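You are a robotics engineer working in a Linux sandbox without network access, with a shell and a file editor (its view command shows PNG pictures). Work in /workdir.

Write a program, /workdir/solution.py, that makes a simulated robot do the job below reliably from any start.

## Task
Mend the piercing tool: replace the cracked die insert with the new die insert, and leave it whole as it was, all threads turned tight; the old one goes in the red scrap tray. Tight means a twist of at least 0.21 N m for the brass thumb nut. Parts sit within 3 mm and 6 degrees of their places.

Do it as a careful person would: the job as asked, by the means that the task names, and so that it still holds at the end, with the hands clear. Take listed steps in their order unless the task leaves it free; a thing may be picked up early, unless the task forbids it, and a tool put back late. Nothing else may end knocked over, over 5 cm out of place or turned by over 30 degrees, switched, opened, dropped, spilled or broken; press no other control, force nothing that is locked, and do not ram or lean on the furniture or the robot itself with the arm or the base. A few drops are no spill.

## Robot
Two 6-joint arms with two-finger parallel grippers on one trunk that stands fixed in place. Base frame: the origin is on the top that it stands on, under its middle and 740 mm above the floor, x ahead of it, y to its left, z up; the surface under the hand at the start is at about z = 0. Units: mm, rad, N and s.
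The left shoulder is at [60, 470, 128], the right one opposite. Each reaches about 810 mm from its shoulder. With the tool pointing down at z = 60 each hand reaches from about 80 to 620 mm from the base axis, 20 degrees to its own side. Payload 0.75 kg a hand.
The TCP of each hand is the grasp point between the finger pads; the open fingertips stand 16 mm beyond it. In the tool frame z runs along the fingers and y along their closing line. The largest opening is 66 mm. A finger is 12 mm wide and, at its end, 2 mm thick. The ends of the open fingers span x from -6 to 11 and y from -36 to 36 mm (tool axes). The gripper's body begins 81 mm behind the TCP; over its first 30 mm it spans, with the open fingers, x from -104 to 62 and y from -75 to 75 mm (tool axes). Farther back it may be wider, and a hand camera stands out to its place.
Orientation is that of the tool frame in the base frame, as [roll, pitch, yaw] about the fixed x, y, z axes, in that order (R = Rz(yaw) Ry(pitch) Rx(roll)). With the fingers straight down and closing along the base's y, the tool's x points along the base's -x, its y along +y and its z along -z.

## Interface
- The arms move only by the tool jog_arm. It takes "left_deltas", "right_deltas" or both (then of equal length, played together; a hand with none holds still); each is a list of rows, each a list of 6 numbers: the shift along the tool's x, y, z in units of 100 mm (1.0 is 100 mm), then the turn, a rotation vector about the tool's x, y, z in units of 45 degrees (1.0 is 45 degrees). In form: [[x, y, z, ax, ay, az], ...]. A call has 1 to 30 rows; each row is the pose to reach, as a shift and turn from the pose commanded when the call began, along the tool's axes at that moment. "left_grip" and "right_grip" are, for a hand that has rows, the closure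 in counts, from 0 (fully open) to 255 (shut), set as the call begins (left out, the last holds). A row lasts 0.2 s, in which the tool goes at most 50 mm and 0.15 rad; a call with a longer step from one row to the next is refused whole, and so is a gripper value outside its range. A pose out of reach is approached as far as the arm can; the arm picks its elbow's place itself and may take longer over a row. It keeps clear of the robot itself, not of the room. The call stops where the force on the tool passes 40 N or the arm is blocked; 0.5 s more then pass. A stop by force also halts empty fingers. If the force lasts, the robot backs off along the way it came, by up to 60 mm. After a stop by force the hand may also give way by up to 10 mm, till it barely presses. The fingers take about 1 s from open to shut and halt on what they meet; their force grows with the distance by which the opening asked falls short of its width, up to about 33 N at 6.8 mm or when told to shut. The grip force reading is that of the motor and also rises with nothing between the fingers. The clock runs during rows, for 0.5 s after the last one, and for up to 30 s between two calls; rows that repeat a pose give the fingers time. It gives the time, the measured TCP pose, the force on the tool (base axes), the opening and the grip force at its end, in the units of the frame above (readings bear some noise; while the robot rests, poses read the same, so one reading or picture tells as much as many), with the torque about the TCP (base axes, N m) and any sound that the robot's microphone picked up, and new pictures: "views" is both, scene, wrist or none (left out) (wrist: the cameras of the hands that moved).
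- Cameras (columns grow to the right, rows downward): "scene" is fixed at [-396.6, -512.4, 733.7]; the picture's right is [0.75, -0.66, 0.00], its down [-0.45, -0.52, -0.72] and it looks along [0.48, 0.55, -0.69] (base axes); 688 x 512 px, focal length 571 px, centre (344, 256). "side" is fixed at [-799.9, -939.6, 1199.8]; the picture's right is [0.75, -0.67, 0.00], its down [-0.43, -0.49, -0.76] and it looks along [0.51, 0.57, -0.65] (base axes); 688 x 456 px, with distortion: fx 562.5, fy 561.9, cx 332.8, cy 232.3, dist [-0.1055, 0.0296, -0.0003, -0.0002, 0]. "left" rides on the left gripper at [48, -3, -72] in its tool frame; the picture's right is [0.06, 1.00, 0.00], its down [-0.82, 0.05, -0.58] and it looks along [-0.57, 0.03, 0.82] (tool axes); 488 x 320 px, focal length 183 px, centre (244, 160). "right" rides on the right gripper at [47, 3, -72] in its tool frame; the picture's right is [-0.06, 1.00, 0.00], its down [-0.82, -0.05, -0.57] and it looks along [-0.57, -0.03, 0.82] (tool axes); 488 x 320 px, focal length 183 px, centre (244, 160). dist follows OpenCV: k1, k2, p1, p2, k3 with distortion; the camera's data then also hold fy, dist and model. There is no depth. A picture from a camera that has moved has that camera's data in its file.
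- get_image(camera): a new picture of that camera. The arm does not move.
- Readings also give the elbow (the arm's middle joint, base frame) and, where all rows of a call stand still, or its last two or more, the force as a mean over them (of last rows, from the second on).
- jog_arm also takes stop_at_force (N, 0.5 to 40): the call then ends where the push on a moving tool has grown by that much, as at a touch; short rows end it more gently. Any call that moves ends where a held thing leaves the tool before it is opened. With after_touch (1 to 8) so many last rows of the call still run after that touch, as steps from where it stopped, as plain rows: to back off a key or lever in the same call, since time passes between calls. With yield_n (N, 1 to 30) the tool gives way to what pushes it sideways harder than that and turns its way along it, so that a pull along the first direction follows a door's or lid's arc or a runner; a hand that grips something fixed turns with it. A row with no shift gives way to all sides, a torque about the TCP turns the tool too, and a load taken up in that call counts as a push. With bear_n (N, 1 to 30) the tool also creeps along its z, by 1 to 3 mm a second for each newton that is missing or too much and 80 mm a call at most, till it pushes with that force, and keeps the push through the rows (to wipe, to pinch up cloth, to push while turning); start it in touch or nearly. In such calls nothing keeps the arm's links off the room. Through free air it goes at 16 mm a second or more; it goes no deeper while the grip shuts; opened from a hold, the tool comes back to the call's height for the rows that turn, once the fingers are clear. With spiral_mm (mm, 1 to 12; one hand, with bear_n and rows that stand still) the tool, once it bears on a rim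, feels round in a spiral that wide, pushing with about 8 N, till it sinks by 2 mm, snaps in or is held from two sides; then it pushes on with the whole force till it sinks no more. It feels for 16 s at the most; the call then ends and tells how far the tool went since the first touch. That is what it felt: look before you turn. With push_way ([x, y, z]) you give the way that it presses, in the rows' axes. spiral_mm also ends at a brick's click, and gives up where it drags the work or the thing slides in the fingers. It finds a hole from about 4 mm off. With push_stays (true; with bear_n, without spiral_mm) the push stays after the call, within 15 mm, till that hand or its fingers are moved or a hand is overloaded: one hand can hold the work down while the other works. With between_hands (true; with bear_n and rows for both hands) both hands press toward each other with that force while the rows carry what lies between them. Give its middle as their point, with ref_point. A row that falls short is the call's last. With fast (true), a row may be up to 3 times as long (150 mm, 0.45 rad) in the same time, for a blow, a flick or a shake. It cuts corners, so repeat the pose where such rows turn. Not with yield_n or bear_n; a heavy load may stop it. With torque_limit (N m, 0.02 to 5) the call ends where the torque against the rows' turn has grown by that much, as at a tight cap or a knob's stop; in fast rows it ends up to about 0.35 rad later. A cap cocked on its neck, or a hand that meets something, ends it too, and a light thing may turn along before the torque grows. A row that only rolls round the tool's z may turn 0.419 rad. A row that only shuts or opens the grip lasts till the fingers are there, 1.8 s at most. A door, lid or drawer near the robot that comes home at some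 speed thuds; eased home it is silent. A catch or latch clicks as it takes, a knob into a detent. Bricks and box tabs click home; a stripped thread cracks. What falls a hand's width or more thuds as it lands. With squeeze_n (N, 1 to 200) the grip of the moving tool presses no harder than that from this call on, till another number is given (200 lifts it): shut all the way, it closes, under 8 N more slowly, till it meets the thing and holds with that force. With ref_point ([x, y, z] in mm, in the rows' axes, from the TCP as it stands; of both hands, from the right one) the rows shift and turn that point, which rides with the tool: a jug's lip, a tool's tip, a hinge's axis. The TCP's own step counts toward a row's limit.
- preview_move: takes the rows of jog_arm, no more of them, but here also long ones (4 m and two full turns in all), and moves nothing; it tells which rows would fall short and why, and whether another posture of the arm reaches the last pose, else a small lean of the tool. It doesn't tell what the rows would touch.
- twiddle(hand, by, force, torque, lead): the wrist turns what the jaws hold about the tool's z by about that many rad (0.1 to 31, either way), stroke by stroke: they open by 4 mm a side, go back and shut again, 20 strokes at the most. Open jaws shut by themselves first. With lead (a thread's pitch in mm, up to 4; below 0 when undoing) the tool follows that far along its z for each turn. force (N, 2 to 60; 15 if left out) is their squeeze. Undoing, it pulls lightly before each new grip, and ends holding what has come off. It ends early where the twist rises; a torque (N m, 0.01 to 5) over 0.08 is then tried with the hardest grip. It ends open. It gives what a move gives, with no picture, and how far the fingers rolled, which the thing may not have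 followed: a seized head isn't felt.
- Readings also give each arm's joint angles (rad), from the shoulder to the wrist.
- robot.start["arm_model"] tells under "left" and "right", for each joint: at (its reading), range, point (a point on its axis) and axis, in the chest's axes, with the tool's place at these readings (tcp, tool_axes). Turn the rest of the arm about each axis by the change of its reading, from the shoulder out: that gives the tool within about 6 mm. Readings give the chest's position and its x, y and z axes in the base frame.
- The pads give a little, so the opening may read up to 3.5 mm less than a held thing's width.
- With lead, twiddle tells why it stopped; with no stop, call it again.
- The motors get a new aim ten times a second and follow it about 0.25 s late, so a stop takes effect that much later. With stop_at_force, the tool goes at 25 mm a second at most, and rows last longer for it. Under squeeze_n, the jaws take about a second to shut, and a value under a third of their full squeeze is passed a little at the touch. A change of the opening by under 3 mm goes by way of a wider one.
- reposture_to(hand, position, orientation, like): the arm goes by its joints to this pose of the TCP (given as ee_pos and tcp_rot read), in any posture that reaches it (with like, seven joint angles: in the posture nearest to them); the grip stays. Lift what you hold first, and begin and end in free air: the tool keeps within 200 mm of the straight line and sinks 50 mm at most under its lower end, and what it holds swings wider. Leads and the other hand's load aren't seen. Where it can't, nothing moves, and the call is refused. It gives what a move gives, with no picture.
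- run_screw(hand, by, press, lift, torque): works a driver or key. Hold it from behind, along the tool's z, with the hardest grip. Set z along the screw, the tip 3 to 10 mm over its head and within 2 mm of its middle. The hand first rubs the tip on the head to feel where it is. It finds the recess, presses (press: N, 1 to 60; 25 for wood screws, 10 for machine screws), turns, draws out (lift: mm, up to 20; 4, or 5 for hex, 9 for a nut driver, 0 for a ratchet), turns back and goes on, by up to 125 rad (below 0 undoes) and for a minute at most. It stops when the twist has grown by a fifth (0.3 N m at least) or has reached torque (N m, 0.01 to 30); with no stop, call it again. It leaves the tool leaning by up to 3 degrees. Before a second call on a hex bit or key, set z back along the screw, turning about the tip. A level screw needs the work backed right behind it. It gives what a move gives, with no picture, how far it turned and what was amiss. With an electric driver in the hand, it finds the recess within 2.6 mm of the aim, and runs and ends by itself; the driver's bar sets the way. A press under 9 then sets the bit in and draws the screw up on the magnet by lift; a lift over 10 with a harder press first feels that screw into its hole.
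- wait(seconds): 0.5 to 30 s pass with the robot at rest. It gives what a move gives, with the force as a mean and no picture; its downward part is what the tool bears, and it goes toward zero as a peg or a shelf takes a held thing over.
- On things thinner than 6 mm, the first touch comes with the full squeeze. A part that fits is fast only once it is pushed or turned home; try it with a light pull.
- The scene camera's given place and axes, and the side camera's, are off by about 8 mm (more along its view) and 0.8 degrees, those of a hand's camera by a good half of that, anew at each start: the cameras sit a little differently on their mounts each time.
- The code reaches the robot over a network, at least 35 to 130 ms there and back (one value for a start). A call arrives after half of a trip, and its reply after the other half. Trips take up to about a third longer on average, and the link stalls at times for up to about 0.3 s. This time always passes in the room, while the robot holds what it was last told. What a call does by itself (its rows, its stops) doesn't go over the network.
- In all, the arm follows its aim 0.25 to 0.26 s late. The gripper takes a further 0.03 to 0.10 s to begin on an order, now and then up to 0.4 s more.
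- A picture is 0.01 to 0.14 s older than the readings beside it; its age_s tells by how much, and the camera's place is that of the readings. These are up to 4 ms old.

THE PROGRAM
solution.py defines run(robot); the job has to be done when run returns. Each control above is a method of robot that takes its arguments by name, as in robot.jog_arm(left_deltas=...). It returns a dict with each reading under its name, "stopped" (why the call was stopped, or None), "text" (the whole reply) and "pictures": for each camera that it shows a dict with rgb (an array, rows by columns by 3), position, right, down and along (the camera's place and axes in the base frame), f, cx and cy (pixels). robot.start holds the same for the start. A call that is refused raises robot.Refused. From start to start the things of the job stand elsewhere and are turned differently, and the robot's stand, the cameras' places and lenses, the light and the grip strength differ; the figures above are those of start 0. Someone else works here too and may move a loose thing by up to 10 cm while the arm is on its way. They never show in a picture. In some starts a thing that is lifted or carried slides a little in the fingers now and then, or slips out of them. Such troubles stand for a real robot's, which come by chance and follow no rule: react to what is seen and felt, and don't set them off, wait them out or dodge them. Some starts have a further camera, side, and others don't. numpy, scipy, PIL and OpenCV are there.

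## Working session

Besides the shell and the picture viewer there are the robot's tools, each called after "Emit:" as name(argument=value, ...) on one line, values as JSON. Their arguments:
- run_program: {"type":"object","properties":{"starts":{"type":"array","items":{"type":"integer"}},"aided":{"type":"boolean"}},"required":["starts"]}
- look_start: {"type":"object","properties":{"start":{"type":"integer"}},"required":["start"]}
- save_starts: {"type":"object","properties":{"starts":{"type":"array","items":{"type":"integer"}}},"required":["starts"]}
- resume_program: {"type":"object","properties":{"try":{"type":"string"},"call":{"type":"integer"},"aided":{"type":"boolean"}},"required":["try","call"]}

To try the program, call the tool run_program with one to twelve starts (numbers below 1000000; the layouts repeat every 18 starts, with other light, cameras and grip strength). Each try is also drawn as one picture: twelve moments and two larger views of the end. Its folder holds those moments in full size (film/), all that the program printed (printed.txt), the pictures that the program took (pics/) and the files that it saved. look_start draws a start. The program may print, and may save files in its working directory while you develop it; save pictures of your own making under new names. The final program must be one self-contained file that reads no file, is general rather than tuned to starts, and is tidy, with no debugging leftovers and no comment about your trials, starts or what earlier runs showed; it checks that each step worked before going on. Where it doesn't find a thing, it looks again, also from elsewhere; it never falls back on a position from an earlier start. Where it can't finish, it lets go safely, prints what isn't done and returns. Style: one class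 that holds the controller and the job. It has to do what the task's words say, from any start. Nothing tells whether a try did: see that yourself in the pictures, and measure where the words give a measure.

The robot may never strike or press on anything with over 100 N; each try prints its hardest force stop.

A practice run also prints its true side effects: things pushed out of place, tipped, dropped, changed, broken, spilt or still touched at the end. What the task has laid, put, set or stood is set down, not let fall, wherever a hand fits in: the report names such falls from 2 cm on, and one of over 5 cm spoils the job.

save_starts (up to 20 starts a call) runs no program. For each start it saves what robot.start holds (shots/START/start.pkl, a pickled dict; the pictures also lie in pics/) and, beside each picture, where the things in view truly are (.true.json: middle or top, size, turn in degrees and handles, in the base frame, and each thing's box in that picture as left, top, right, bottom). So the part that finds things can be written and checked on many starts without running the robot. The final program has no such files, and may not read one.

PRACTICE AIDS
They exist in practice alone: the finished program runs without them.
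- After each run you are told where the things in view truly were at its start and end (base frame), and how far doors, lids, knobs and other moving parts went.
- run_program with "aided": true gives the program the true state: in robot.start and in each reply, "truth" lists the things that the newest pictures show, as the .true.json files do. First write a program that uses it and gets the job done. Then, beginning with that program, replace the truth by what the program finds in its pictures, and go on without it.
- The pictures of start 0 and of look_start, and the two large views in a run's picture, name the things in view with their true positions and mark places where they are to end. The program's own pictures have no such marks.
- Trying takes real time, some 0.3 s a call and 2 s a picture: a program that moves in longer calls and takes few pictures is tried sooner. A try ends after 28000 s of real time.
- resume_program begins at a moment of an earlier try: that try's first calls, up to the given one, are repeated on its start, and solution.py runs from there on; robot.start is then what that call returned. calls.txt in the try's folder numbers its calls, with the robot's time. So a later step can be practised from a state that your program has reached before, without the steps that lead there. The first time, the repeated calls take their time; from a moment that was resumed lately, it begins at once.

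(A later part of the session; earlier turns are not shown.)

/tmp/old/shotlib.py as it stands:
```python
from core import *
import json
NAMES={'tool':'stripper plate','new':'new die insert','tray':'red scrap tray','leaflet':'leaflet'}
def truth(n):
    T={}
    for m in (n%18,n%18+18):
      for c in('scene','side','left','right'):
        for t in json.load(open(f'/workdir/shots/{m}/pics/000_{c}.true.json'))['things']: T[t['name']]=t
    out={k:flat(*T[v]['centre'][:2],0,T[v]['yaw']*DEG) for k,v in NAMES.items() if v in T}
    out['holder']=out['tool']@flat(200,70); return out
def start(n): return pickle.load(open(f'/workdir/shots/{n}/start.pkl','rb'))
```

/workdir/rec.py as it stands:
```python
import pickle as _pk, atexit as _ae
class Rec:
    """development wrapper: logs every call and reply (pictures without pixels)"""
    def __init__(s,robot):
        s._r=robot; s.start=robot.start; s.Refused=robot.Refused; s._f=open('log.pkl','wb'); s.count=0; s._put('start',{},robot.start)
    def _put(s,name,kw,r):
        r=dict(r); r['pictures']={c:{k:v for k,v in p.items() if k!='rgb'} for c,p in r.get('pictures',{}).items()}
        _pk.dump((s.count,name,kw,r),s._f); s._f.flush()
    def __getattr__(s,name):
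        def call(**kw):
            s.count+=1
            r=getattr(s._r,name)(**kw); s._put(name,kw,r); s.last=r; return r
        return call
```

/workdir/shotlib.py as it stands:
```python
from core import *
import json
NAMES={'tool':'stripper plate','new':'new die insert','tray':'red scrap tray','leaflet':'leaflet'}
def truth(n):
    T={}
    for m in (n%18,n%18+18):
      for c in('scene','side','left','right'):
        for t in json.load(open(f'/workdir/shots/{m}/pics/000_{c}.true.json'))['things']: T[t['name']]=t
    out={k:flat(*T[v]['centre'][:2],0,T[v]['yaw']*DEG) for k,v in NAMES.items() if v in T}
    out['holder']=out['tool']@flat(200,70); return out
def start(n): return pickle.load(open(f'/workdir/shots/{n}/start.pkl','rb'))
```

View /tmp/a.png

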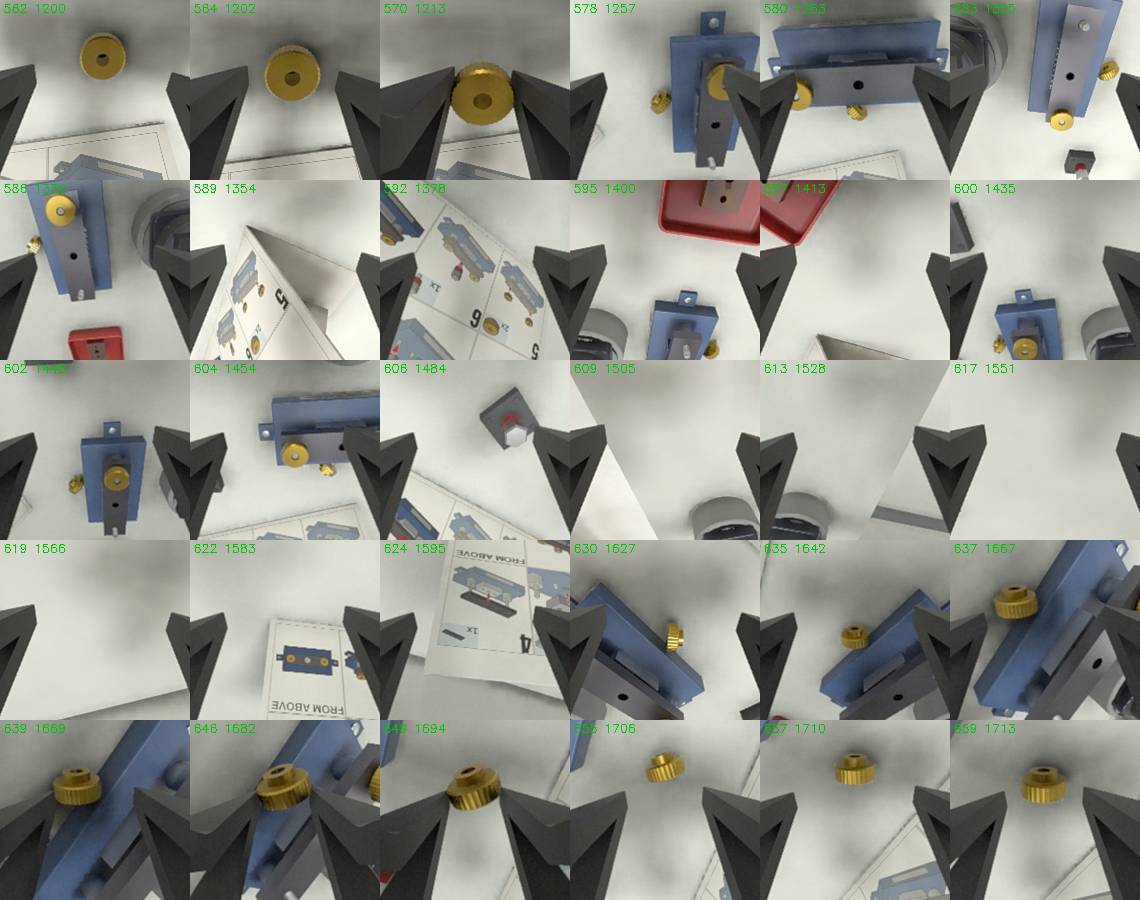

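```bash
cd /workdir && ls && cat src/*.py | awk 'length>120' | head && wc -l src/*.py && cat mk.sh && diff <(cat src/*.py) final_028.py | head -200
```

```text
__pycache__
chk.py
ck_bare.pkl
ck_insert.pkl
ck_nut.pkl
ck_nutoff.pkl
ck_nuton.pkl
ck_plate.pkl
ck_snug.pkl
core.py
devlib.py
devx.py
drop.py
dry.py
dry2.py
dump.py
e1.py
e2.py
e3.py
e4.py
ed.py
exp1.py
exp10.py
exp2.py
exp3.py
exp4.py
exp5.py
exp6.py
exp7.py
exp8.py
exp9.py
final_028.py
fing.py
finger.pkl
full.py
hand_obs.pkl
ident.py
leaf.npy
logs.py
mk.sh
mknut.py
mkres.py
mont.py
noside.py
pics
prev.npy
rec.py
rep.py
rep2.py
res.py
runs
shotlib.py
shots
solution.py
src
src_016
src_020
src_021
src_025
src_026
src_027
src_028
src_old
start0
strip.py
t1.py
t10.py
t11.py
t12.py
t13.py
t14.py
t15.py
t16.py
t17.py
t18.py
t19.py
t2.py
t20.py
t21.py
t22.py
t23.py
t24.py
t25.py
t26.py
t27.py
t28.py
t29.py
t3.py
t30.py
t31.py
t32.py
t33.py
t34.py
t35.py
t36.py
t37.py
t38.py
t39.py
t4.py
t40.py
t41.py
t42.py
t43.py
t44.py
t45.py
t46.py
t47.py
t48.py
t49.py
t5.py
t50.py
t51.py
t52.py
t53.py
t54.py
t55.py
t56.py
t57.py
t58.py
t59.py
t6.py
t60.py
t61.py
t62.py
t63.py
t7.py
t8.py
t9.py
trlib.py
v
  206 src/a_geom.py
  176 src/b_fit.py
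   40 src/c_fingers.py
   78 src/d_arm.py
   72 src/e_parts.py
  117 src/f_search.py
  241 src/g_control.py
   73 src/h_plan.py
  256 src/i_see.py
  411 src/j_job.py
    2 src/k_run.py
 1672 total
cd /workdir; cat src/*.py rec.py devx.py $1 > solution.py; python3 -m py_compile solution.py
514,516c514
< NUT_CORE = join(cylinder(9, 0, 5.7), hole(4.2, 16), hole(4.2, 0))
< NUT = join(NUT_CORE, cylinder(14.6, 5.7, 15.1))
< CHAMFERED_NUT = join(NUT_CORE, cylinder(14.75, 5.7, 14.9), cylinder(13.85, 12.9, 16))
---
> NUT = join(cylinder(9, 0, 5.7), cylinder(14.75, 5.7, 14.9), cylinder(13.85, 12.9, 16), hole(4.2, 16), hole(4.2, 0))
1082c1080
<         """Correct a thing's place from a near picture, a loose nut's way up too. Returns whether it is about there."""
---
>         """Correct a thing's place from a near picture. Returns whether it shows the thing about there."""
1084,1091c1082,1086
<         guesses = [raised(thing.T, -bottom * (bottom < 2.5))]
<         if thing.shape is NUT and not thing.host:
<             guesses.append(guesses[0] @ pose(thing.height * UP, (0, np.pi, 0)))
<         height = 3 if bottom > 2.5 else 0.5 if thing.shape is NUT else 1.5
<         spread = (10, 10, height, *leeway(thing, thing.T, 0.05 if propped else 0.004))
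<         fits = [register(view, thing.shape, inv(view.T) @ T, inv(view.T) @ pose(T[:3, 3]), spread,
<                          self.blockers(view, thing), 30) for T in guesses]
<         found = fits[-1] if fits[-1].score > max(fits[0].score + 0.05, 0.72) else fits[0]
---
>         T = raised(thing.T, -bottom * (bottom < 2.5))
>         height = 3 if bottom > 2.5 else 0.6 if view.located else 1.5
>         spread = (10, 10, height, *leeway(thing, T, 0.05 if propped else 0.004))
>         found = register(view, thing.shape, inv(view.T) @ T, inv(view.T) @ pose(T[:3, 3]), spread,
>                          self.blockers(view, thing), 30)
1100,1101c1095
<         shape = CHAMFERED_NUT if part.shape is NUT else part.shape
<         steady, slid = (register(view, shape, back @ part.in_hand, back @ pose(PAD), spread)
---
>         steady, slid = (register(view, part.shape, back @ part.in_hand, back @ pose(PAD), spread)
1310c1304
<                         + 4 * abs(wrap(lean, 90)) ** 0.4 + 8 * bool(lean and part.tried) + 200 * abs(T @ grasp)[2, 1]
---
>                         + 4 * abs(wrap(lean, 90)) ** 0.4 + 200 * abs(T @ grasp)[2, 1]
1364c1358
<                 if not part.sure or norm((part.T - before)[:2, 3]) > 15 or part.T[:3, 2] @ before[:3, 2] < 0:
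---
>                 if not part.sure or norm((part.T - before)[:2, 3]) > 15:
1427d1420
<         seen = self.measure(self.look(arm), part)
1428a1422
>         seen = self.measure(self.look(arm), part)
1502,1505c1496
<         part.host, part.fallen = None, part.fallen or part.T[2, 2] < 0.5
<         if part is self.plate and part.T[:3, 0] @ part.last[:3, 0] < 0:
<             # Its ends look alike; it is likelier to have turned the lesser way.
<             part.T = part.T @ flat(0, 0, 0, np.pi)
---
>         part.host = None
1546c1537
<             offers += [(merit[first:last + 1].min() + last - first, arm, turns[first], turns[last])
---
>             offers += [(merit[first:last + 1].min() + 0.5 * (last - first), arm, turns[first], turns[last])
```

```bash
cd /workdir && time OMP_NUM_THREADS=1 timeout 550 python3 dry.py 0 1 16 2>&1 | tail -40
```

```text
 0 calls 468 rows 4061 looks 118 gap 16 7 elb 486 518 16s R:pun L:fir(-75,90) R:sec(150,-45) R:str(150,-165) L:cra(-240,0) R:new/0/15(0,120) R:new R:str L:fir R:sec R:pun
 1 calls 457 rows 3983 looks 113 gap 16 10 elb 518 491 14s L:pun R:fir(-125,-90) L:sec(100,90) R:str(-25,-135) R:cra(-240,-0) L:new L:str R:fir L:sec L:pun
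16 calls 450 rows 3705 looks 113 gap 7 8 elb 467 467 15s L:pun R:fir(-150,-60) L:sec(100,-90) L:str(150,-150) R:cra(-240,0) L:new L:str R:fir L:sec L:pun
real	0m29.859s
user	0m45.271s
sys	0m0.400s
```

```bash
cd /workdir && cp -r src src_029 && cat src/*.py > solution.py && python3 -m py_compile solution.py && cat src/g_control.py src/h_plan.py
```

```text
# ---------------------------------------------------------------- controller and job

FINGERS_DOWN = pose(turn=(np.pi, 0, 0))
PAD = np.array([4.0, 0.0, 9.0])
WIDE_OPEN = 66.0
# A part picked up at a righting lean can be set down a quarter turn nearer to upright.
RIGHTING_LEANS = (40, -50, 130, -140)
LEANS = RIGHTING_LEANS + tuple(side + lean for side in (0, 90, -90, 180) for lean in (0, -15, 15, -30, 30))
DEAD_BAND = np.array([1.8, 1.2, 1.1, 2.2, 2.6, 2.6]) / 1000
LEAST_TURN = np.array([0.5, 1.8, 0.8, 1.0, 0.8, 2.0]) / 1000
JOINT_GIVE = np.array([0, 4.0, 2.0, 0, 0, 0]) / 1e6
ARM_WEIGHT = 10.5
ARM_FRICTION = 9.2
POSE_SPREAD = np.r_[[0.025, 0.012, 0.012, 0.05, 0.025, 0.08], [0.4] * 3, [0.004] * 3, [7.0, 7.0, 2.0]]
DRIFT_SPREAD = np.r_[[0.5] * 3, [0.003] * 3]
ERROR_SPREAD = np.r_[POSE_SPREAD, DRIFT_SPREAD]
CAMERA_SPREAD = [6, 6, 10, 0.012, 0.012, 0.012]
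ELBOW_ROOM = 20.0
PLAY = 14.0
NUT_OPENING = 42.0
TIGHT = 0.4


def hand_at(x, y, z, yaw):
    """Fingers down, the tool's x (the camera's side) toward the yaw."""
    return flat(x, y, z, yaw) @ FINGERS_DOWN


def hand_out(arm, bearing, reach, z):
    """Fingers down, so far from the shoulder and so many degrees inward from straight ahead."""
    return flat(*arm.shoulder[:2], 0, -np.sign(arm.shoulder[1]) * bearing * DEG) @ hand_at(reach, 0, z, np.pi)


def width_in(part, in_hand):
    """A part's width along the fingers' closing line."""
    return np.ptp(apply(in_hand, part.shape.edges[:, :3])[:, 1])


def grasp_on(part, T, turn, lean):
    """The hand's pose on a part that lies at T, turned and leant by so many degrees, the fingertips off the ground."""
    hand = T @ hand_at(0, 0, part.grip, turn * DEG) @ pose(PAD, (0, lean * DEG, 0)) @ pose(-PAD)
    spare = apply(hand, FINGER_EDGES[0])[:, 2].min() - bounds(part.shape, T)[0, 2]
    return inv(T) @ raised(hand, max(1.5 - spare, 0))


class Mender:
    """Does the job. InterruptedError means that a step has to be tried again, RuntimeError that it can't be done."""

    def __init__(self, robot):
        self.robot = robot
        self.arms = [self.make_arm(name) for name in ("left", "right")]
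        self.note(robot.start)
        self.cameras = [Record(name=name, given=make_view(picture).T, T=make_view(picture).T, match=0.0)
                        for name, picture in robot.start["pictures"].items() if name not in ("left", "right")]
        self.tool = make_thing("piercing tool", BASE, BLUE, 2)
        self.holder = make_thing("punch holder", HOLDER, DARK, 4)
        self.tray = make_thing("scrap tray", TRAY, RED, 2)
        self.leaflet = make_thing("leaflet", LEAFLET, PAPER, 1, merit=0.0, wanted=True)
        self.punch, self.nuts, self.plate, self.old, self.new = make_parts()
        self.parts = [self.punch, *self.nuts, self.plate, self.old, self.new]
        self.things = [self.tool, self.holder, self.tray, self.leaflet, *self.parts]
        for part in self.parts[:-1]:
            part.host = self.tool
            self.set_seated(part, True)

    def make_arm(self, name):
        chain = make_chain(self.robot.start, name)
        mount = inv(self.reading(self.robot.start, name)) @ make_view(self.robot.start["pictures"][name]).T
        return Record(name=name, chain=chain, shoulder=chain.points[1], read=chain.tcp, slack=np.zeros(6),
                      errors=0 * ERROR_SPREAD, doubt=np.diag(ERROR_SPREAD ** 2), nominal=mount, mount=mount,
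                      mounts=[], load=None, located=False, resting=False)

    # ------------------------------------------------------------ where the hands and the things are

    @staticmethod
    def reading(reply, name):
        turn = Rotation.from_euler("xyz", reply[name + "_tcp_rot"])
        return pose(reply[name + "_ee_pos"], turn.as_rotvec())

    def note(self, reply):
        for arm in self.arms:
            read = self.reading(reply, arm.name)
            travel = norm(difference(read, arm.read) * (1, 1, 1, 60, 60, 60))
            keep = np.r_[np.ones(len(POSE_SPREAD)), np.full(6, np.exp(-travel / 80))]
            arm.errors = arm.errors * keep
            arm.doubt = arm.doubt * np.outer(keep, keep) + np.diag((1 - keep ** 2) * ERROR_SPREAD ** 2)
            angles = np.array(reply[arm.name + "_joint angles"])[JOINTS]
            exact = solve_joints(arm.chain, read, angles)
            arm.read, arm.q = read, angles if exact is None else exact
            arm.opening = reply[arm.name + "_opening"]
            arm.twist = -read[:3, 2] @ reply[arm.name + "_moment"]
        return reply

    def error_map(self, arm, q):
        """How joint offsets, the camera's mount, the stand and drift put the hand off its reading."""
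        T, J, _ = forward(arm.chain, q)
        return np.c_[J, np.kron(np.eye(2), T[:3, :3]), np.eye(6)[:, :3], np.eye(6)]

    def tcp(self, arm):
        """Where the hand truly is."""
        return nudged(arm.read, self.error_map(arm, arm.q) @ arm.errors)

    def place_of(self, thing):
        for arm in self.arms:
            if arm.load is thing:
                return self.tcp(arm) @ thing.in_hand
        return self.tool.T @ thing.seat if thing.seated else thing.T

    def set_seated(self, part, seated):
        part.seated = seated
        self.tool.shape = join(BASE, *[placed(one.shape, one.seat) for one in self.parts if one.seated])
        self.tool.height = self.tool.shape.edges[:, 2].max()

    def others(self, *left_out):
        """The things with a known place of their own."""
        return [thing for thing in self.things
                if thing.T is not None and not thing.seated and all(thing is not one for one in left_out)]

    # ------------------------------------------------------------ moving

    def wrist_turn(self, arm, T):
        home = arm.shoulder - T[:3, 3]
        return wrap(yaw_of(T) - np.arctan2(home[1], home[0]))

    def path(self, arm, corners, step):
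        """Poses along straight lines, turning the way that keeps the wrist within its range."""
        poses = corners[:1]
        for start, goal in zip(corners, corners[1:]):
            turn = wrap(yaw_of(goal) - yaw_of(start))
            turn += 2 * np.pi * round((self.wrist_turn(arm, goal) - self.wrist_turn(arm, start) - turn) / (2 * np.pi))
            lean = six(inv(start) @ flat(0, 0, 0, -turn) @ goal)[3:]
            change = np.r_[goal[:3, 3] - start[:3, 3], 0, 0, turn]
            n = int(np.ceil(1.25 * max(norm(change[:3]) / step, np.hypot(turn, norm(lean)) / 0.11, 0.1)))
            shares = np.arange(1, n + 1) / n
            poses += [nudged(start @ pose(turn=lean * share), change * share)
                      for share in shares * (1 + 3 * shares - 2 * shares ** 2) / 2]
        return poses

    def give(self, arm, q):
        """The angles by which the joints sag under the arm and its load, and within which friction holds them."""
        lever, load = -forward(arm.chain, q)[1][2] * JOINT_GIVE, arm.load.weight if arm.load else 0
        return Record(sag=lever * (ARM_WEIGHT + load), band=DEAD_BAND + np.abs(lever) * (ARM_FRICTION + 0.3 * load))

    def commanded(self, arm):
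        return forward(arm.chain, arm.q + arm.slack - self.give(arm, arm.q).sag)[0]

    def take_load(self, arm, part):
        before = self.give(arm, arm.q).sag
        if arm.load:
            arm.load.T = self.place_of(arm.load)
        arm.load = part
        arm.slack = arm.slack + self.give(arm, arm.q).sag - before

    def joints_for(self, arm, goal, q):
        """The joint readings at which the true hand is at the goal, or as near as the arm's length lets it."""
        aim = nudged(goal, -self.error_map(arm, q) @ arm.errors)
        wrist = apply(aim @ inv(arm.chain.tcp), arm.chain.points[4]) - arm.shoulder
        length = norm(np.diff(arm.chain.points[[1, 2, 4]], axis=0)).sum()
        angles = solve_joints(arm.chain, shifted(aim, unit(wrist) * min(length - 2 - norm(wrist), 0)), q)
        if angles is None:
            raise InterruptedError("the %s arm can't take a pose" % arm.name)
        return angles

    def follow(self, arm, path, opening=None, touching=False):
        """Lead the true hand along the poses, feeding each joint's friction forward and easing off at the end."""
        q, led, turned_at, way = arm.q, arm.q, arm.q, np.zeros(6)
        give = self.give(arm, q)
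        slack, aims = np.clip(arm.slack, -give.band, give.band), [q + arm.slack - give.sag]
        for goal in path:
            q = self.joints_for(arm, goal, q)
            give = self.give(arm, q)
            turns = (np.abs(q - led) > LEAST_TURN) & (np.sign(q - led) != way)
            turned_at, way = np.where(turns, led, turned_at), np.where(turns, np.sign(q - led), way)
            slack = np.where(way != 0, way * give.band, slack)
            led = np.where((q - led) * way > 0, q, led)
            aims.extend(np.linspace(aims[-1], led + slack - give.sag, 2 + turns[1])[1:])
        eased = slack * ((1, 0, 0, 1, 0, 1) if touching else 1)
        aims = aims[1:] + [aims[-1]] * 3 + [aims[-1] - eased]
        while aims:
            back, count = inv(self.commanded(arm)), len(aims) if len(aims) <= 30 else 22
            reply = self.jog(arm, [six(back @ forward(arm.chain, aim)[0]) for aim in aims[:count]], opening)
            aims = aims[count:]
            if reply["stopped"] or aims and "out of reach" in reply["text"]:
                raise InterruptedError("the %s arm was stopped: %s" % (arm.name, reply["stopped"] or "out of reach"))
        if not touching:
            trust = np.interp((arm.q - turned_at) * way, (0, 0.003, 0.02, 0.1), (0, 0.4, 0.5, 0.7))
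            ahead = np.clip(arm.slack + eased, -1.2 * give.band - 0.002, 1.2 * give.band + 0.002)
            arm.slack = trust * slack + (1 - trust) * ahead - eased

    def jog(self, arm, rows, opening=None, **options):
        """Play rows (mm, rad), keep track of how far the command lies ahead of the joints, and watch the load."""
        commanded = self.commanded(arm) @ pose(rows[-1][:3], rows[-1][3:])
        options[arm.name + "_deltas"] = (np.array(rows) / ROW_UNITS).tolist()
        if opening is not None:
            options[arm.name + "_grip"] = int(round(255 * (1 - min(opening / WIDE_OPEN, 1))))
        reply = self.note(self.robot.jog_arm(**options))
        aim = solve_joints(arm.chain, commanded, arm.q)
        reset = reply["stopped"] or aim is None or "out of reach" in reply["text"]
        arm.slack = np.zeros(6) if reset else aim - arm.q + self.give(arm, arm.q).sag
        arm.resting = False
        part = arm.load
        if part and arm.opening < 12:
            self.take_load(arm, None)
            part.sure, part.fallen = False, True
            raise InterruptedError("the %s slipped out of the fingers" % part.name)
        return reply

    def move(self, arm, *goals, step=8.0, **options):
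        self.follow(arm, self.path(arm, [self.tcp(arm), *goals], step)[1:], **options)

    def settle(self, arm, goal):
        """Close in on a goal, unless the hand stands on something."""
        for within in (0.9, 0.9, 1.3, 1.8):
            if norm(difference(goal, self.tcp(arm)) * (1, 1, 0.6, 25, 25, 25)) > within:
                self.move(arm, goal, step=4)
            if (self.tcp(arm) - goal)[2, 3] > 4:
                return

    def relax(self, arm):
        """Stop pressing: bring the command back to where the hand is."""
        self.jog(arm, [six(inv(self.commanded(arm)) @ forward(arm.chain, arm.q)[0])] * 2)

    def grip(self, arm, opening):
        self.jog(arm, np.zeros((3, 6)), opening)

    def roll(self, arm, angle, sink=0.0, step=0.41, **options):
        count = int(np.ceil(abs(angle) / step)) or 1
        return self.jog(arm, np.outer(np.arange(1, count + 1) / count, (0, 0, sink, 0, 0, angle)), **options)

    def push(self, arm, goal, way, within, wiggles=(1.4,)):
        """Go up (way 1) or down (-1) to a goal that may lie beyond a touch; where the hand sticks, wiggle it lightly.

        Returns by how much it falls short."""
        self.move(arm, goal, step=2, touching=True)
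        for radius in wiggles:
            short = way * (goal - self.tcp(arm))[2, 3]
            if short > within:
                eased = raised(goal, way * min(3.2 - short, 0) * (way < 0))
                self.follow(arm, [shifted(eased, radius * side) for side in ROUND] + [goal], touching=True)
        return way * (goal - self.tcp(arm))[2, 3]

    # ------------------------------------------------------------ keeping clear

    def balls(self, opening, part=None, in_hand=None):
        points = apply(in_hand, part.shape.edges[::7, :3]) if part else np.zeros((0, 3))
        return np.r_[hand_balls(opening), np.c_[points, np.zeros(len(points))]]

    def present_balls(self, arm):
        return self.balls(arm.opening, arm.load, arm.load.in_hand) if arm.load else self.balls(WIDE_OPEN)

    def room(self, arm, poses, balls, left_out=()):
        """The arm's posture at each pose, its gap to all things and how far its elbow sticks out behind the stand."""
        body = posture(arm.chain, np.array(poses), balls)
        unseen = [thing.height for thing in self.things if thing.T is None and not thing.seated
                  and (thing is not self.leaflet or thing.wanted)]
        ground = max(unseen) if unseen else np.where(body.radii > 20, 0, -np.inf)
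        obstacles = [(thing.shape, thing.T, 0) for thing in self.others(arm.load, *left_out)]
        obstacles += [(join(*MAST), np.eye(4), MAST_BERTH), (FOOT_BERTH, flat(*arm.shoulder[:2]), 0)]
        gaps = [clearance(shape, T, body.centres, body.radii + berth) for shape, T, berth in obstacles]
        body.gap = np.min(gaps + [body.centres[..., 2] - body.radii - ground], (0, 2))
        body.behind = np.maximum(np.abs(body.elbow[:, 1]) - abs(arm.shoulder[1]) - ELBOW_ROOM, 0)
        return body

    def comfort(self, arm, poses, balls, left_out=(), lifts=(0,)):
        """How well the arm can be at each pose and the given heights above it; below zero it can't."""
        body = self.room(arm, [raised(T, lift) for lift in lifts for T in poses], balls, left_out)
        merit = (120 + np.minimum(body.gap, 4 * body.gap - 15) - 0.4 * body.behind - body.turn
                 - 200 / np.maximum(body.spare, 4))
        return np.where((body.gap > -2) & (body.spare > 4), merit, -1).reshape(len(lifts), -1).min(0)

    def travel(self, arm, goal):
        """Go to the goal by the shortest of many ways that keeps clear of everything."""
        start, balls = self.tcp(arm), self.present_balls(arm)
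        across = unit(np.cross(UP, goal[:3, 3] - start[:3, 3]))
        ways = [[]]
        for z in (65, 85, 105, 125, 150, 180, 220, 270, 315):
            a, b = raised(start, z - start[2, 3]), raised(goal, z - goal[2, 3])
            between = self.path(arm, [a, b], 40)
            ways += [[a], [b], [a, b]]
            for middle in (shifted(between[len(between) // 2], side * across) for side in (-140, -60, 60, 140)):
                ways += [[middle], [a, middle], [middle, b], [a, middle, b]]
        ways.sort(key=lambda way: norm(np.diff(np.array([start, *way, goal])[:, :3, 3], axis=0)).sum())
        best = Record(fault=np.inf)
        for way in ways:
            poses = np.array(self.path(arm, [start, *way, goal], 16))
            body = self.room(arm, poses, balls)
            wanted = np.min([body.gap[end] + 0.15 * norm(poses[:, :3, 3] - poses[end, :3, 3]) for end in (0, -1)], 0)
            fault = ((np.minimum(wanted, MARGIN) - body.gap).max() + body.behind.max() - body.behind[[0, -1]].max()
                     + 5 * max(min(2, body.spare[0]) - body.spare.min(), 0)
                     + max(min(20, *body.spare[[0, -1]]) - body.spare.min(), 0) / 2)
            if fault < best.fault - 1:
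                best = Record(fault=fault, way=way, body=body)
            if fault < 3:
                break
        if best.body.gap.min() < min(0, *best.body.gap[[0, -1]]) - 3:
            raise InterruptedError("the %s arm has no clear way" % arm.name)
        self.move(arm, *best.way, goal, step=12 if best.body.behind.max() > 5 else 30,
                  opening=None if arm.load else WIDE_OPEN)

    def rest(self, arm):
        """Take an arm out of the other's way."""
        if not arm.resting:
            poses = [hand_out(arm, bearing, reach, z)
                     for z in (190, 315) for reach in (310, 260) for bearing in (12, 25)]
            self.travel(arm, poses[np.argmax(self.comfort(arm, poses, self.present_balls(arm)).round())])
            arm.resting = True

    def use(self, arm):
        for other in self.arms:
            if other is not arm:
                self.rest(other)
        if self.tool.sure and not arm.located and not self.visit(self.tool, [arm]):
            raise InterruptedError("the %s hand's camera doesn't find the tool" % arm.name)
```

```bash
cd /workdir && cat src/i_see.py src/e_parts.py
```

```text
    # ------------------------------------------------------------ seeing

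    def mask_robot(self, view, arms):
        shapes = MAST + [placed(shape, flat(*arm.shoulder[:2])) for shape in ARM_FOOT for arm in self.arms]
        for shape in shapes:
            cover(view, apply(inv(view.T), shape.edges[::4, :3]))
        for arm in arms:
            body = posture(arm.chain, self.tcp(arm)[None], hand_balls(arm.opening))
            for centre, radius in zip(apply(inv(view.T), body.centres[0]), body.radii):
                cover(view, centre + radius * ROUND)

    def aim(self, view, shape, least):
        """Correct a fixed camera's pose, for all its views, on a shape whose place is known. The best match counts."""
        camera = view.camera
        found = register(view, shape, inv(camera.given), np.eye(4), CAMERA_SPREAD, reach=30)
        if found.score - least > camera.match and found.support > 60:
            camera.T[:], camera.match = inv(found.T), found.score - least

    def fixed_view(self, camera, reply):
        view = make_view(reply["pictures"][camera.name])
        view.camera, view.T, view.field = camera, camera.T, ((200, 0), 500)
        self.aim(view, join(*MAST), 0.7)
        self.mask_robot(view, self.arms)
        return view

    def fixed_views(self):
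        return [self.fixed_view(camera, self.robot.get_image(camera=camera.name)) for camera in self.cameras]

    def hand_view(self, arm, reply):
        """A picture of a hand's camera; the first ones tell from the open fingers how it sits on the hand."""
        view = make_view(reply["pictures"][arm.name])
        if len(arm.mounts) < 5 and arm.opening > 60:
            arm.mounts.append(fit_fingers(view, arm.nominal, arm.opening))
            best = max(arm.mounts, key=lambda found: found.score)
            if best.score > 0.75:
                alike = [found.change for found in arm.mounts if norm(found.change - best.change) < 2]
                arm.mount = arm.nominal @ inv(pose(*np.median(alike, 0).reshape(2, 3)))
        view.T = self.tcp(arm) @ arm.mount
        view.field = (view.T[:2, 3] + 0.5 * view.T[2, 3] * view.T[:2, 2], 1.3 * view.T[2, 3])
        mask_fingers(view, arm.mount, arm.opening)
        self.mask_robot(view, [other for other in self.arms if other is not arm])
        return view

    def blockers(self, view, thing):
        return [(other.shape, inv(view.T) @ self.place_of(other)) for other in self.others(thing) if other.sure]

    def look(self, arm):
        """Take a picture with a hand's camera; where it shows the tool, it tells the hand's true pose."""
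        view = self.hand_view(arm, self.robot.get_image(camera=arm.name))
        view.located, view.match = False, 0.0
        if self.tool.T is not None:
            hand, H = self.tcp(arm), self.error_map(arm, arm.q)
            spread = 2.5 * np.sqrt(np.diag(H @ arm.doubt @ H.T)) + 2 * DRIFT_SPREAD
            found = register(view, self.tool.shape, inv(view.T) @ self.tool.T, inv(view.T) @ pose(hand[:3, 3]),
                             spread, self.blockers(view, self.tool), 20 if arm.located else 45)
            view.match = found.score
            if found.score > 0.6 and found.support > 90:
                miss = difference(self.tool.T @ inv(arm.mount @ found.T), hand)
                if not self.tool.sure and norm(miss[:2]) > 14:
                    # More than an arm is ever off: the far picture has misplaced the tool.
                    self.tool.T = shifted(self.tool.T, -miss[:3] * (1, 1, 0))
                    miss[:2] = 0
                info = 0.3 * min(found.support / 300, 1) ** 2 * found.info + np.diag(0.01 / spread ** 2)
                noise = np.linalg.inv(info) + np.diag(DRIFT_SPREAD ** 2) / 10
                gain = arm.doubt @ H.T @ np.linalg.inv(H @ arm.doubt @ H.T + noise)
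                arm.errors = arm.errors + gain @ miss
                arm.doubt = arm.doubt - gain @ H @ arm.doubt
                view.T = self.tcp(arm) @ arm.mount
                view.located = arm.located = True
        return view

    def confirm(self, arm, view):
        """Before a hand goes down on the tool, its picture has to match the tool; else its pose is found anew."""
        if view.match < 0.6:
            arm.located, arm.doubt = False, np.diag(ERROR_SPREAD ** 2)
            raise InterruptedError("the %s hand's camera doesn't show the tool where it should be" % arm.name)

    def measure(self, view, thing):
        """Correct a thing's place from a near picture, a loose nut's way up too. Returns whether it is about there."""
        bottom, propped = bounds(thing.shape, thing.T)[0, 2], np.abs(thing.T[2, :3]).max() < 0.999
        guesses = [raised(thing.T, -bottom * (bottom < 2.5))]
        if thing.shape is NUT and not thing.host:
            guesses.append(guesses[0] @ pose(thing.height * UP, (0, np.pi, 0)))
        height = 3 if bottom > 2.5 else 0.5 if thing.shape is NUT else 1.5
        spread = (10, 10, height, *leeway(thing, thing.T, 0.05 if propped else 0.004))
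        fits = [register(view, thing.shape, inv(view.T) @ T, inv(view.T) @ pose(T[:3, 3]), spread,
                         self.blockers(view, thing), 30) for T in guesses]
        found = fits[-1] if fits[-1].score > max(fits[0].score + 0.05, 0.72) else fits[0]
        if found.score < 0.6 or found.support < 25:
            return False
        thing.T = squared(thing.shape, view.T @ found.T, 3 * DEG)
        return True

    def inspect(self, arm):
        """Look how the load sits in the fingers, and whether it has slid in them."""
        view, part, back = self.look(arm), arm.load, inv(arm.mount)
        shape = CHAMFERED_NUT if part.shape is NUT else part.shape
        steady, slid = (register(view, shape, back @ part.in_hand, back @ pose(PAD), spread)
                        for spread in ((1.5, 0.5, 0.6, 0.004, 0.006, 0.01), (4, 0.7, 4, 0.004, 0.12, 0.01)))
        found = slid if slid.score > steady.score + 0.04 else steady
        if found.score > 0.5:
            part.in_hand = arm.mount @ found.T
        return view

    def spot_leaflet(self, views, weight):
        for found in map(search_leaflet, views):
            if found.merit > 0.64 / min(weight, 1) and found.merit * weight > self.leaflet.merit:
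                self.leaflet.merit, self.leaflet.T = found.merit * weight, found.T

    def sightings(self, view, thing):
        """The places in a view where the thing seems to stand on the table and no other is known to."""
        for found in search(view, thing, np.eye(4), *view.field, self.blockers(view, thing)):
            T = inv(view.T) @ upright(raised(found.T, -found.T[2, 3]))
            T = view.T @ fit(view, thing.shape, T, T, (20, 20, 0.1, 0.001, 0.001, 0.1), begin=inv(view.T) @ found.T).T
            middle = apply(T, [(0, 0, thing.height / 2)])
            taken = any(clearance(other.shape, other.T, middle) < 5 for other in self.others(thing))
            if found.merit > 0.5 and found.support > 10 and not taken:
                yield Record(merit=found.merit, T=upright(T))

    def plausible(self, part, T):
        """Whether a part at T rests on something, and isn't sunk in it."""
        points = apply(T, part.shape.edges[:, :3])
        gaps = np.min([points[:, 2]] + [clearance(one.shape, one.T, points) for one in self.others(part)], 0)
        least, low, high = np.percentile(gaps, (0, 25, 75))
        return least < 6 and low > -5 and high > 4

    def traces(self, view, part, near):
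        """The places in a view where a fallen part seems to lie: any way up, on the table or on something near by."""
        for twin in self.parts:
            if twin.colour is part.colour and twin is not part:
                cover(view, apply(inv(view.T) @ self.place_of(twin), twin.shape.edges[:, :3]))
        for stance, z in itertools.product(part.stances, (0, 22, 44, 66)):
            field = (near[:2, 3], 110) if z else view.field
            for found in search(view, part, raised(stance, z), *field, self.blockers(view, part), 3):
                if found.merit > 0.45 and found.support > 10 and self.plausible(part, found.T):
                    yield found

    def rating(self, views, part, T):
        """How well the views agree that a part is at T."""
        scores = []
        for view in views:
            seen = inv(view.T) @ T
            found = fit(view, part.shape, seen, seen, (2, 2, 2, 0.01, 0.01, 0.03), self.blockers(view, part))
            scores.append(found.score * min(found.support / 50, 1) ** 0.3)
        return (min(scores) + np.mean(scores)) / 2

    def recognise(self, views, part):
        """Tell from near pictures, taken from two sides, how a fallen part lies. Returns whether they show it."""
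        offers, spread = [(0.6, None)], (8, 8, 8, *leeway(part, np.eye(4), 0.15))
        for guess in [found.T for view in views for found in self.traces(view, part, part.T)]:
            T = fit_jointly(views, part.shape, guess, spread, lambda view: self.blockers(view, part))
            level = squared(part.shape, T, 15 * DEG)
            offers += [(self.rating(views, part, one) + bonus, one)
                       for one, bonus in ((T, 0), (level, 0.04 * (level is not T))) if self.plausible(part, one)]
        T = max(offers, key=lambda offer: offer[0])[1]
        part.T = part.T if T is None else T
        return T is not None

    def free_arms(self):
        return [arm for arm in self.arms if arm.load] or self.arms

    def viewpoint(self, arm, thing, views):
        """The pose from which a hand best sees a thing, past its fingers and its load and unlike the given views."""
        top, blank = bounds(thing.shape, thing.T)[1, 2], make_view(self.robot.start["pictures"][arm.name])
        poses = np.array([hand_at(thing.T[0, 3] + x, thing.T[1, 3] + y, top + z, yaw * DEG)
                          for x in range(-80, 81, 40) for y in range(-80, 81, 40) for z in (50, 85)
                          for yaw in range(0, 360, 45)])
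        mask_fingers(blank, arm.mount, arm.opening if arm.load else WIDE_OPEN)
        if arm.load:
            cover(blank, apply(inv(arm.mount) @ arm.load.in_hand, arm.load.shape.edges[:, :3]))
        seen = np.array([inv(T @ arm.mount) @ thing.T for T in poses])
        shown = np.array([in_sight(blank, project(blank, apply(T, thing.shape.edges[::9, :3]))).mean() for T in seen])
        aslant = norm(unit(seen[:, :3, 3]) - ((0, 0, 1) if thing.fallen else (0, -0.26, 0.966)))
        bonus = 0.05 * poses[:, 2, 3] - 40 * aslant - 70 * np.maximum(0.7 - shown, 0)
        for view in views:
            apart = norm(unit((poses @ arm.mount - thing.T)[:, :3, 3]) - unit((view.T - thing.T)[:3, 3]))
            bonus += 50 * np.minimum(apart, 0.7) - 3 * arm.resting
        merit = self.comfort(arm, poses, self.present_balls(arm) + (0, 0, 0, 10))
        merit = np.where(merit > 0, merit + bonus + 150, -1)
        return Record(merit=merit.max(), T=poses[merit.argmax()], arm=arm)

    def identify(self, view, thing):
        """Whether a near picture shows a thing; the holder, unlike an insert of much its size, is dark all over."""
        if thing is self.tool:
            return view.located
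        return self.measure(view, thing) and (
            thing is not self.holder or share_of(view, tinted(view, DARK), HOLDER, inv(view.T) @ thing.T) > 0.8)

    def visit(self, thing, arms):
        """Look at a thing from near by, from two sides if need be. Returns whether it is there."""
        views = []
        for _ in range(2):
            best = max((self.viewpoint(arm, thing, views) for arm in arms), key=lambda offer: offer.merit)
            if best.merit < 0:
                return False
            if thing is not self.tool or not thing.sure:
                self.use(best.arm)
            self.travel(best.arm, best.T)
            views.append(self.look(best.arm))
            if not thing.fallen and self.identify(views[-1], thing):
                return True
        return thing.fallen and self.recognise(views, thing)

    def roam(self, near=None):
        """Pictures from all over the table, those near a given place first."""
        stops = [(arm, hand_out(arm, bearing, reach, 0))
                 for arm in self.free_arms() for bearing in (25, 55, 85, 110) for reach in (270, 430)]
        if near is not None:
            stops.sort(key=lambda stop: norm((stop[1] - near)[:2, 3]))
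        for arm, T in stops:
            poses = [raised(T, z) @ flat(0, 0, 0, turn) for z in (190, 140, 315) for turn in (0, -1.2, 1.2)]
            balls = self.present_balls(arm)
            body = self.room(arm, poses, balls)
            clear = (body.gap > 0.8 * MARGIN) & (body.behind == 0) & (body.spare > 4)
            if clear.any():
                self.use(arm)
                self.travel(arm, poses[clear.argmax()])
                yield self.look(arm)

    def locate(self, thing, views=None):
        """Find a thing: first in the fixed cameras' pictures, then from the hands; make sure of it from near by."""
        last = thing.last = thing.last if thing.T is None else thing.T
        tried, thing.T, thing.sure = [], None, False
        for group in itertools.chain([views or self.fixed_views()], ([view] for view in self.roam(last))):
            found = [one for view in group
                     for one in (self.traces(view, thing, last) if thing.fallen else self.sightings(view, thing))]
            found.sort(key=lambda one: (0 if last is None else norm((one.T - last)[:2, 3]) / 1000) - one.merit)
            for one in found[:4] + ([Record(T=last)] if thing.fallen else []):
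                if all(norm((one.T - T)[:2, 3]) > (50 if thing.fallen else 10) for T in tried):
                    tried.append(one.T)
                    thing.T = one.T
                    thing.sure = self.visit(thing, self.free_arms())
                    if thing.sure:
                        return
                    thing.T = None
        raise RuntimeError("the %s is nowhere to be seen" % thing.name)

    def survey(self):
        start = self.robot.start
        views = [self.fixed_view(camera, start) for camera in self.cameras]
        self.spot_leaflet(views, 1.0)
        self.spot_leaflet([self.hand_view(arm, start) for arm in self.arms], 0.9)
        self.withdraw()
        views += self.fixed_views()
        self.spot_leaflet(views[len(self.cameras):], 1.0)
        self.leaflet.wanted = False
        self.locate(self.tool, [view for view in views if view.camera.match] or views)
        doubtful = [view for view in views if view.camera.match < 0.1]
        for view in doubtful:
            self.aim(view, placed(self.tool.shape, self.tool.T), 0.6)
        self.spot_leaflet([view for view in doubtful if view.camera.match], 1.05)
        for thing in (self.tray, self.holder, self.new):
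            self.locate(thing, views)
        for part in self.parts:
            part.sure = True

# ---------------------------------------------------------------- the things (origin under the middle)

PITCH = 1.25
LEAD = PITCH / (2 * np.pi)
THREAD = 7.0
STUDS = (-55.0, 55.0)
DOWELS = (-18.0, 18.0)
HEXAGON = 12.65 * np.c_[np.cos(np.arange(0.5, 6) * np.pi / 3), np.sin(np.arange(0.5, 6) * np.pi / 3)]
STUD = join(cylinder(11.05, 25, 47), cylinder(4.05, 47, 70.6), cylinder(3, 70.6, 73.2))
BASE = join(box(160, 89.5, 0, 23.5), hole(5.4, 25), *[placed(STUD, flat(x, 0)) for x in STUDS],
            *[box(22.4, 24.4, 0, 6, x) for x in (-91.2, 91.2)], *[hole(4.35, 9.4, x) for x in (-92.5, 92.5)])
INSERT = join(box(56, 36, 0, 18), hole(4.9, 18), *[hole(3, 18, x) for x in DOWELS])
PLATE = join(box(140, 36, 0, 12), hole(5.1, 12), *[hole(4.35, 12, x) for x in STUDS])
NUT_CORE = join(cylinder(9, 0, 5.7), hole(4.2, 16), hole(4.2, 0))
NUT = join(NUT_CORE, cylinder(14.6, 5.7, 15.1))
CHAMFERED_NUT = join(NUT_CORE, cylinder(14.75, 5.7, 14.9), cylinder(13.85, 12.9, 16))
PUNCH = join(cylinder(4.5, 0, 15), cylinder(10.6, 15, 31.2), prism(HEXAGON, 31.2, 47), prism(0.825 * HEXAGON, 40, 49))
HOLDER = join(box(50, 50, 0, 19.6), hole(6, 19.6))
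TRAY = prism([(x * 64 + 11 * np.cos(a), y * 44 + 11 * np.sin(a))
              for k, (x, y) in enumerate([(1, 1), (-1, 1), (-1, -1), (1, -1)])
              for a in (k + np.array([0, 0.5, 1])) * np.pi / 2], 1, 29.5)
TRAY.solids = [np.r_[TRAY.solids[0], [cut]]
               for cut in ((1, 0, 0, -72), (-1, 0, 0, -72), (0, 1, 0, -52), (0, -1, 0, -52), (0, 0, 1, 4))]

# The leaflet leans on its stand and shows eight blue drawings (place on the sheet, height, darkness).
LEAFLET = placed(prism([(-96, 0), (96, 0), (37, 265)], -210, 210),
                 flat(0, 0, 0, np.pi / 2) @ pose(turn=(np.pi / 2, 0, 0)))
DRAWINGS = [(-143, 202, 40, 1.1), (-43, 187, 42, 0.45), (53, 177, 76, 0.45), (157, 195, 66, 0.5),
            (-150, 49, 52, 0.45), (-50, 51, 54, 0.45), (52, 70, 52, 1.1), (155, 67, 44, 1.1)]
SHEET = np.mgrid[-200:201:10, 10:241:10, 0:1].reshape(3, -1).T
INK = sum(darkness * np.exp(-norm((SHEET[:, :2] - (x, y)) @ [[1, 0.25], [0, 1]] / (44, height / 2)) ** 4)
          for x, y, height, darkness in DRAWINGS)
INK_SPOTS = apply(pose((0, -96, 2), (1.107, 0, 0)), SHEET)

# Lower and upper bounds of warmth, greenness and brightness.
BLUE = ((-3, -0.4, -2.2), (-0.3, 0.4, 0.1))
PALE_BLUE = ((-3, -0.25, -2.2), (-0.14, 0.2, 0.1))
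RED = ((0.5, -2, -2), (4, -0.2, 0.1))
BRASS = ((0.3, 0.02, -2), (4, 1.5, 0.5))
BROWN = ((0.1, -0.4, -2.2), (1.2, 0.1, -0.2))
SLATE = ((-0.3, -0.2, -1.8), (0.12, 0.05, -0.2))
DARK = ((-0.3, -0.2, -3), (0.2, 0.15, -0.45))
BLACK = ((-0.15, -0.2, -4), (0.3, 0.2, -0.85))
STEEL = ((-0.25, -0.12, -0.85), (0.12, 0.12, 0.6))
PAPER = ((-0.15, -0.15, -0.8), (0.25, 0.15, 0.5))


def make_thing(name, shape, colour, folds, tilts=(), coloured=0.35, **handling):
    """Tilts (degrees about x and y) are the ways it may lie after a fall; so much of it is seen to be coloured."""
    return Record(name=name, shape=shape, colour=colour, symmetry=2 * np.pi / folds, height=shape.edges[:, 2].max(),
                  stances=[grounded(shape, np.r_[tilt, 0] * DEG) for tilt in ((0, 0), *tilts)],
                  coloured=coloured, T=None, last=None, sure=False, seated=False, fallen=False, host=None,
                  tried=[], **handling)


def make_parts():
    """Each part with its seat in the tool, the pins that guide it there over its lead, and how it is gripped."""
    toppled, propped = [(0, 90), (0, 180)], [(0, 15), (0, 30)]
    punch = make_thing("punch", PUNCH, RED, 6, toppled, 0.1, seat=flat(0, 0, 44), lead=15, pins=(0,), fits=(0,),
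                       grip=45.5, grasps=range(30, 360, 60), weight=1.0)
    nuts = [make_thing(which + " thumb nut", NUT, BRASS, 360, toppled + [(0, 45), (0, 135)], seat=flat(x, 0, 59),
                       lead=7, pins=(0,), fits=range(0, 360, 30), grip=18.5, grasps=range(0, 360, 30), weight=0.6,
                       rise=0.0, engaged=THREAD + 1.4)
            for which, x in zip(("first", "second"), STUDS)]
    plate = make_thing("stripper plate", PLATE, SLATE, 2, propped, seat=flat(0, 0, 47), lead=26, pins=STUDS, fits=(0,),
                       grip=18, grasps=(0, 180), weight=4.6)
    old, new = (make_thing(which + " die insert", INSERT, colour, 2, propped + [(90, 0)], seat=flat(0, 0, 25), lead=9,
                           pins=DOWELS, fits=(0, 180), grip=20, grasps=(0, 180), weight=2.7)
                for which, colour in (("cracked", BROWN), ("new", STEEL)))
    return punch, nuts, plate, old, new
```

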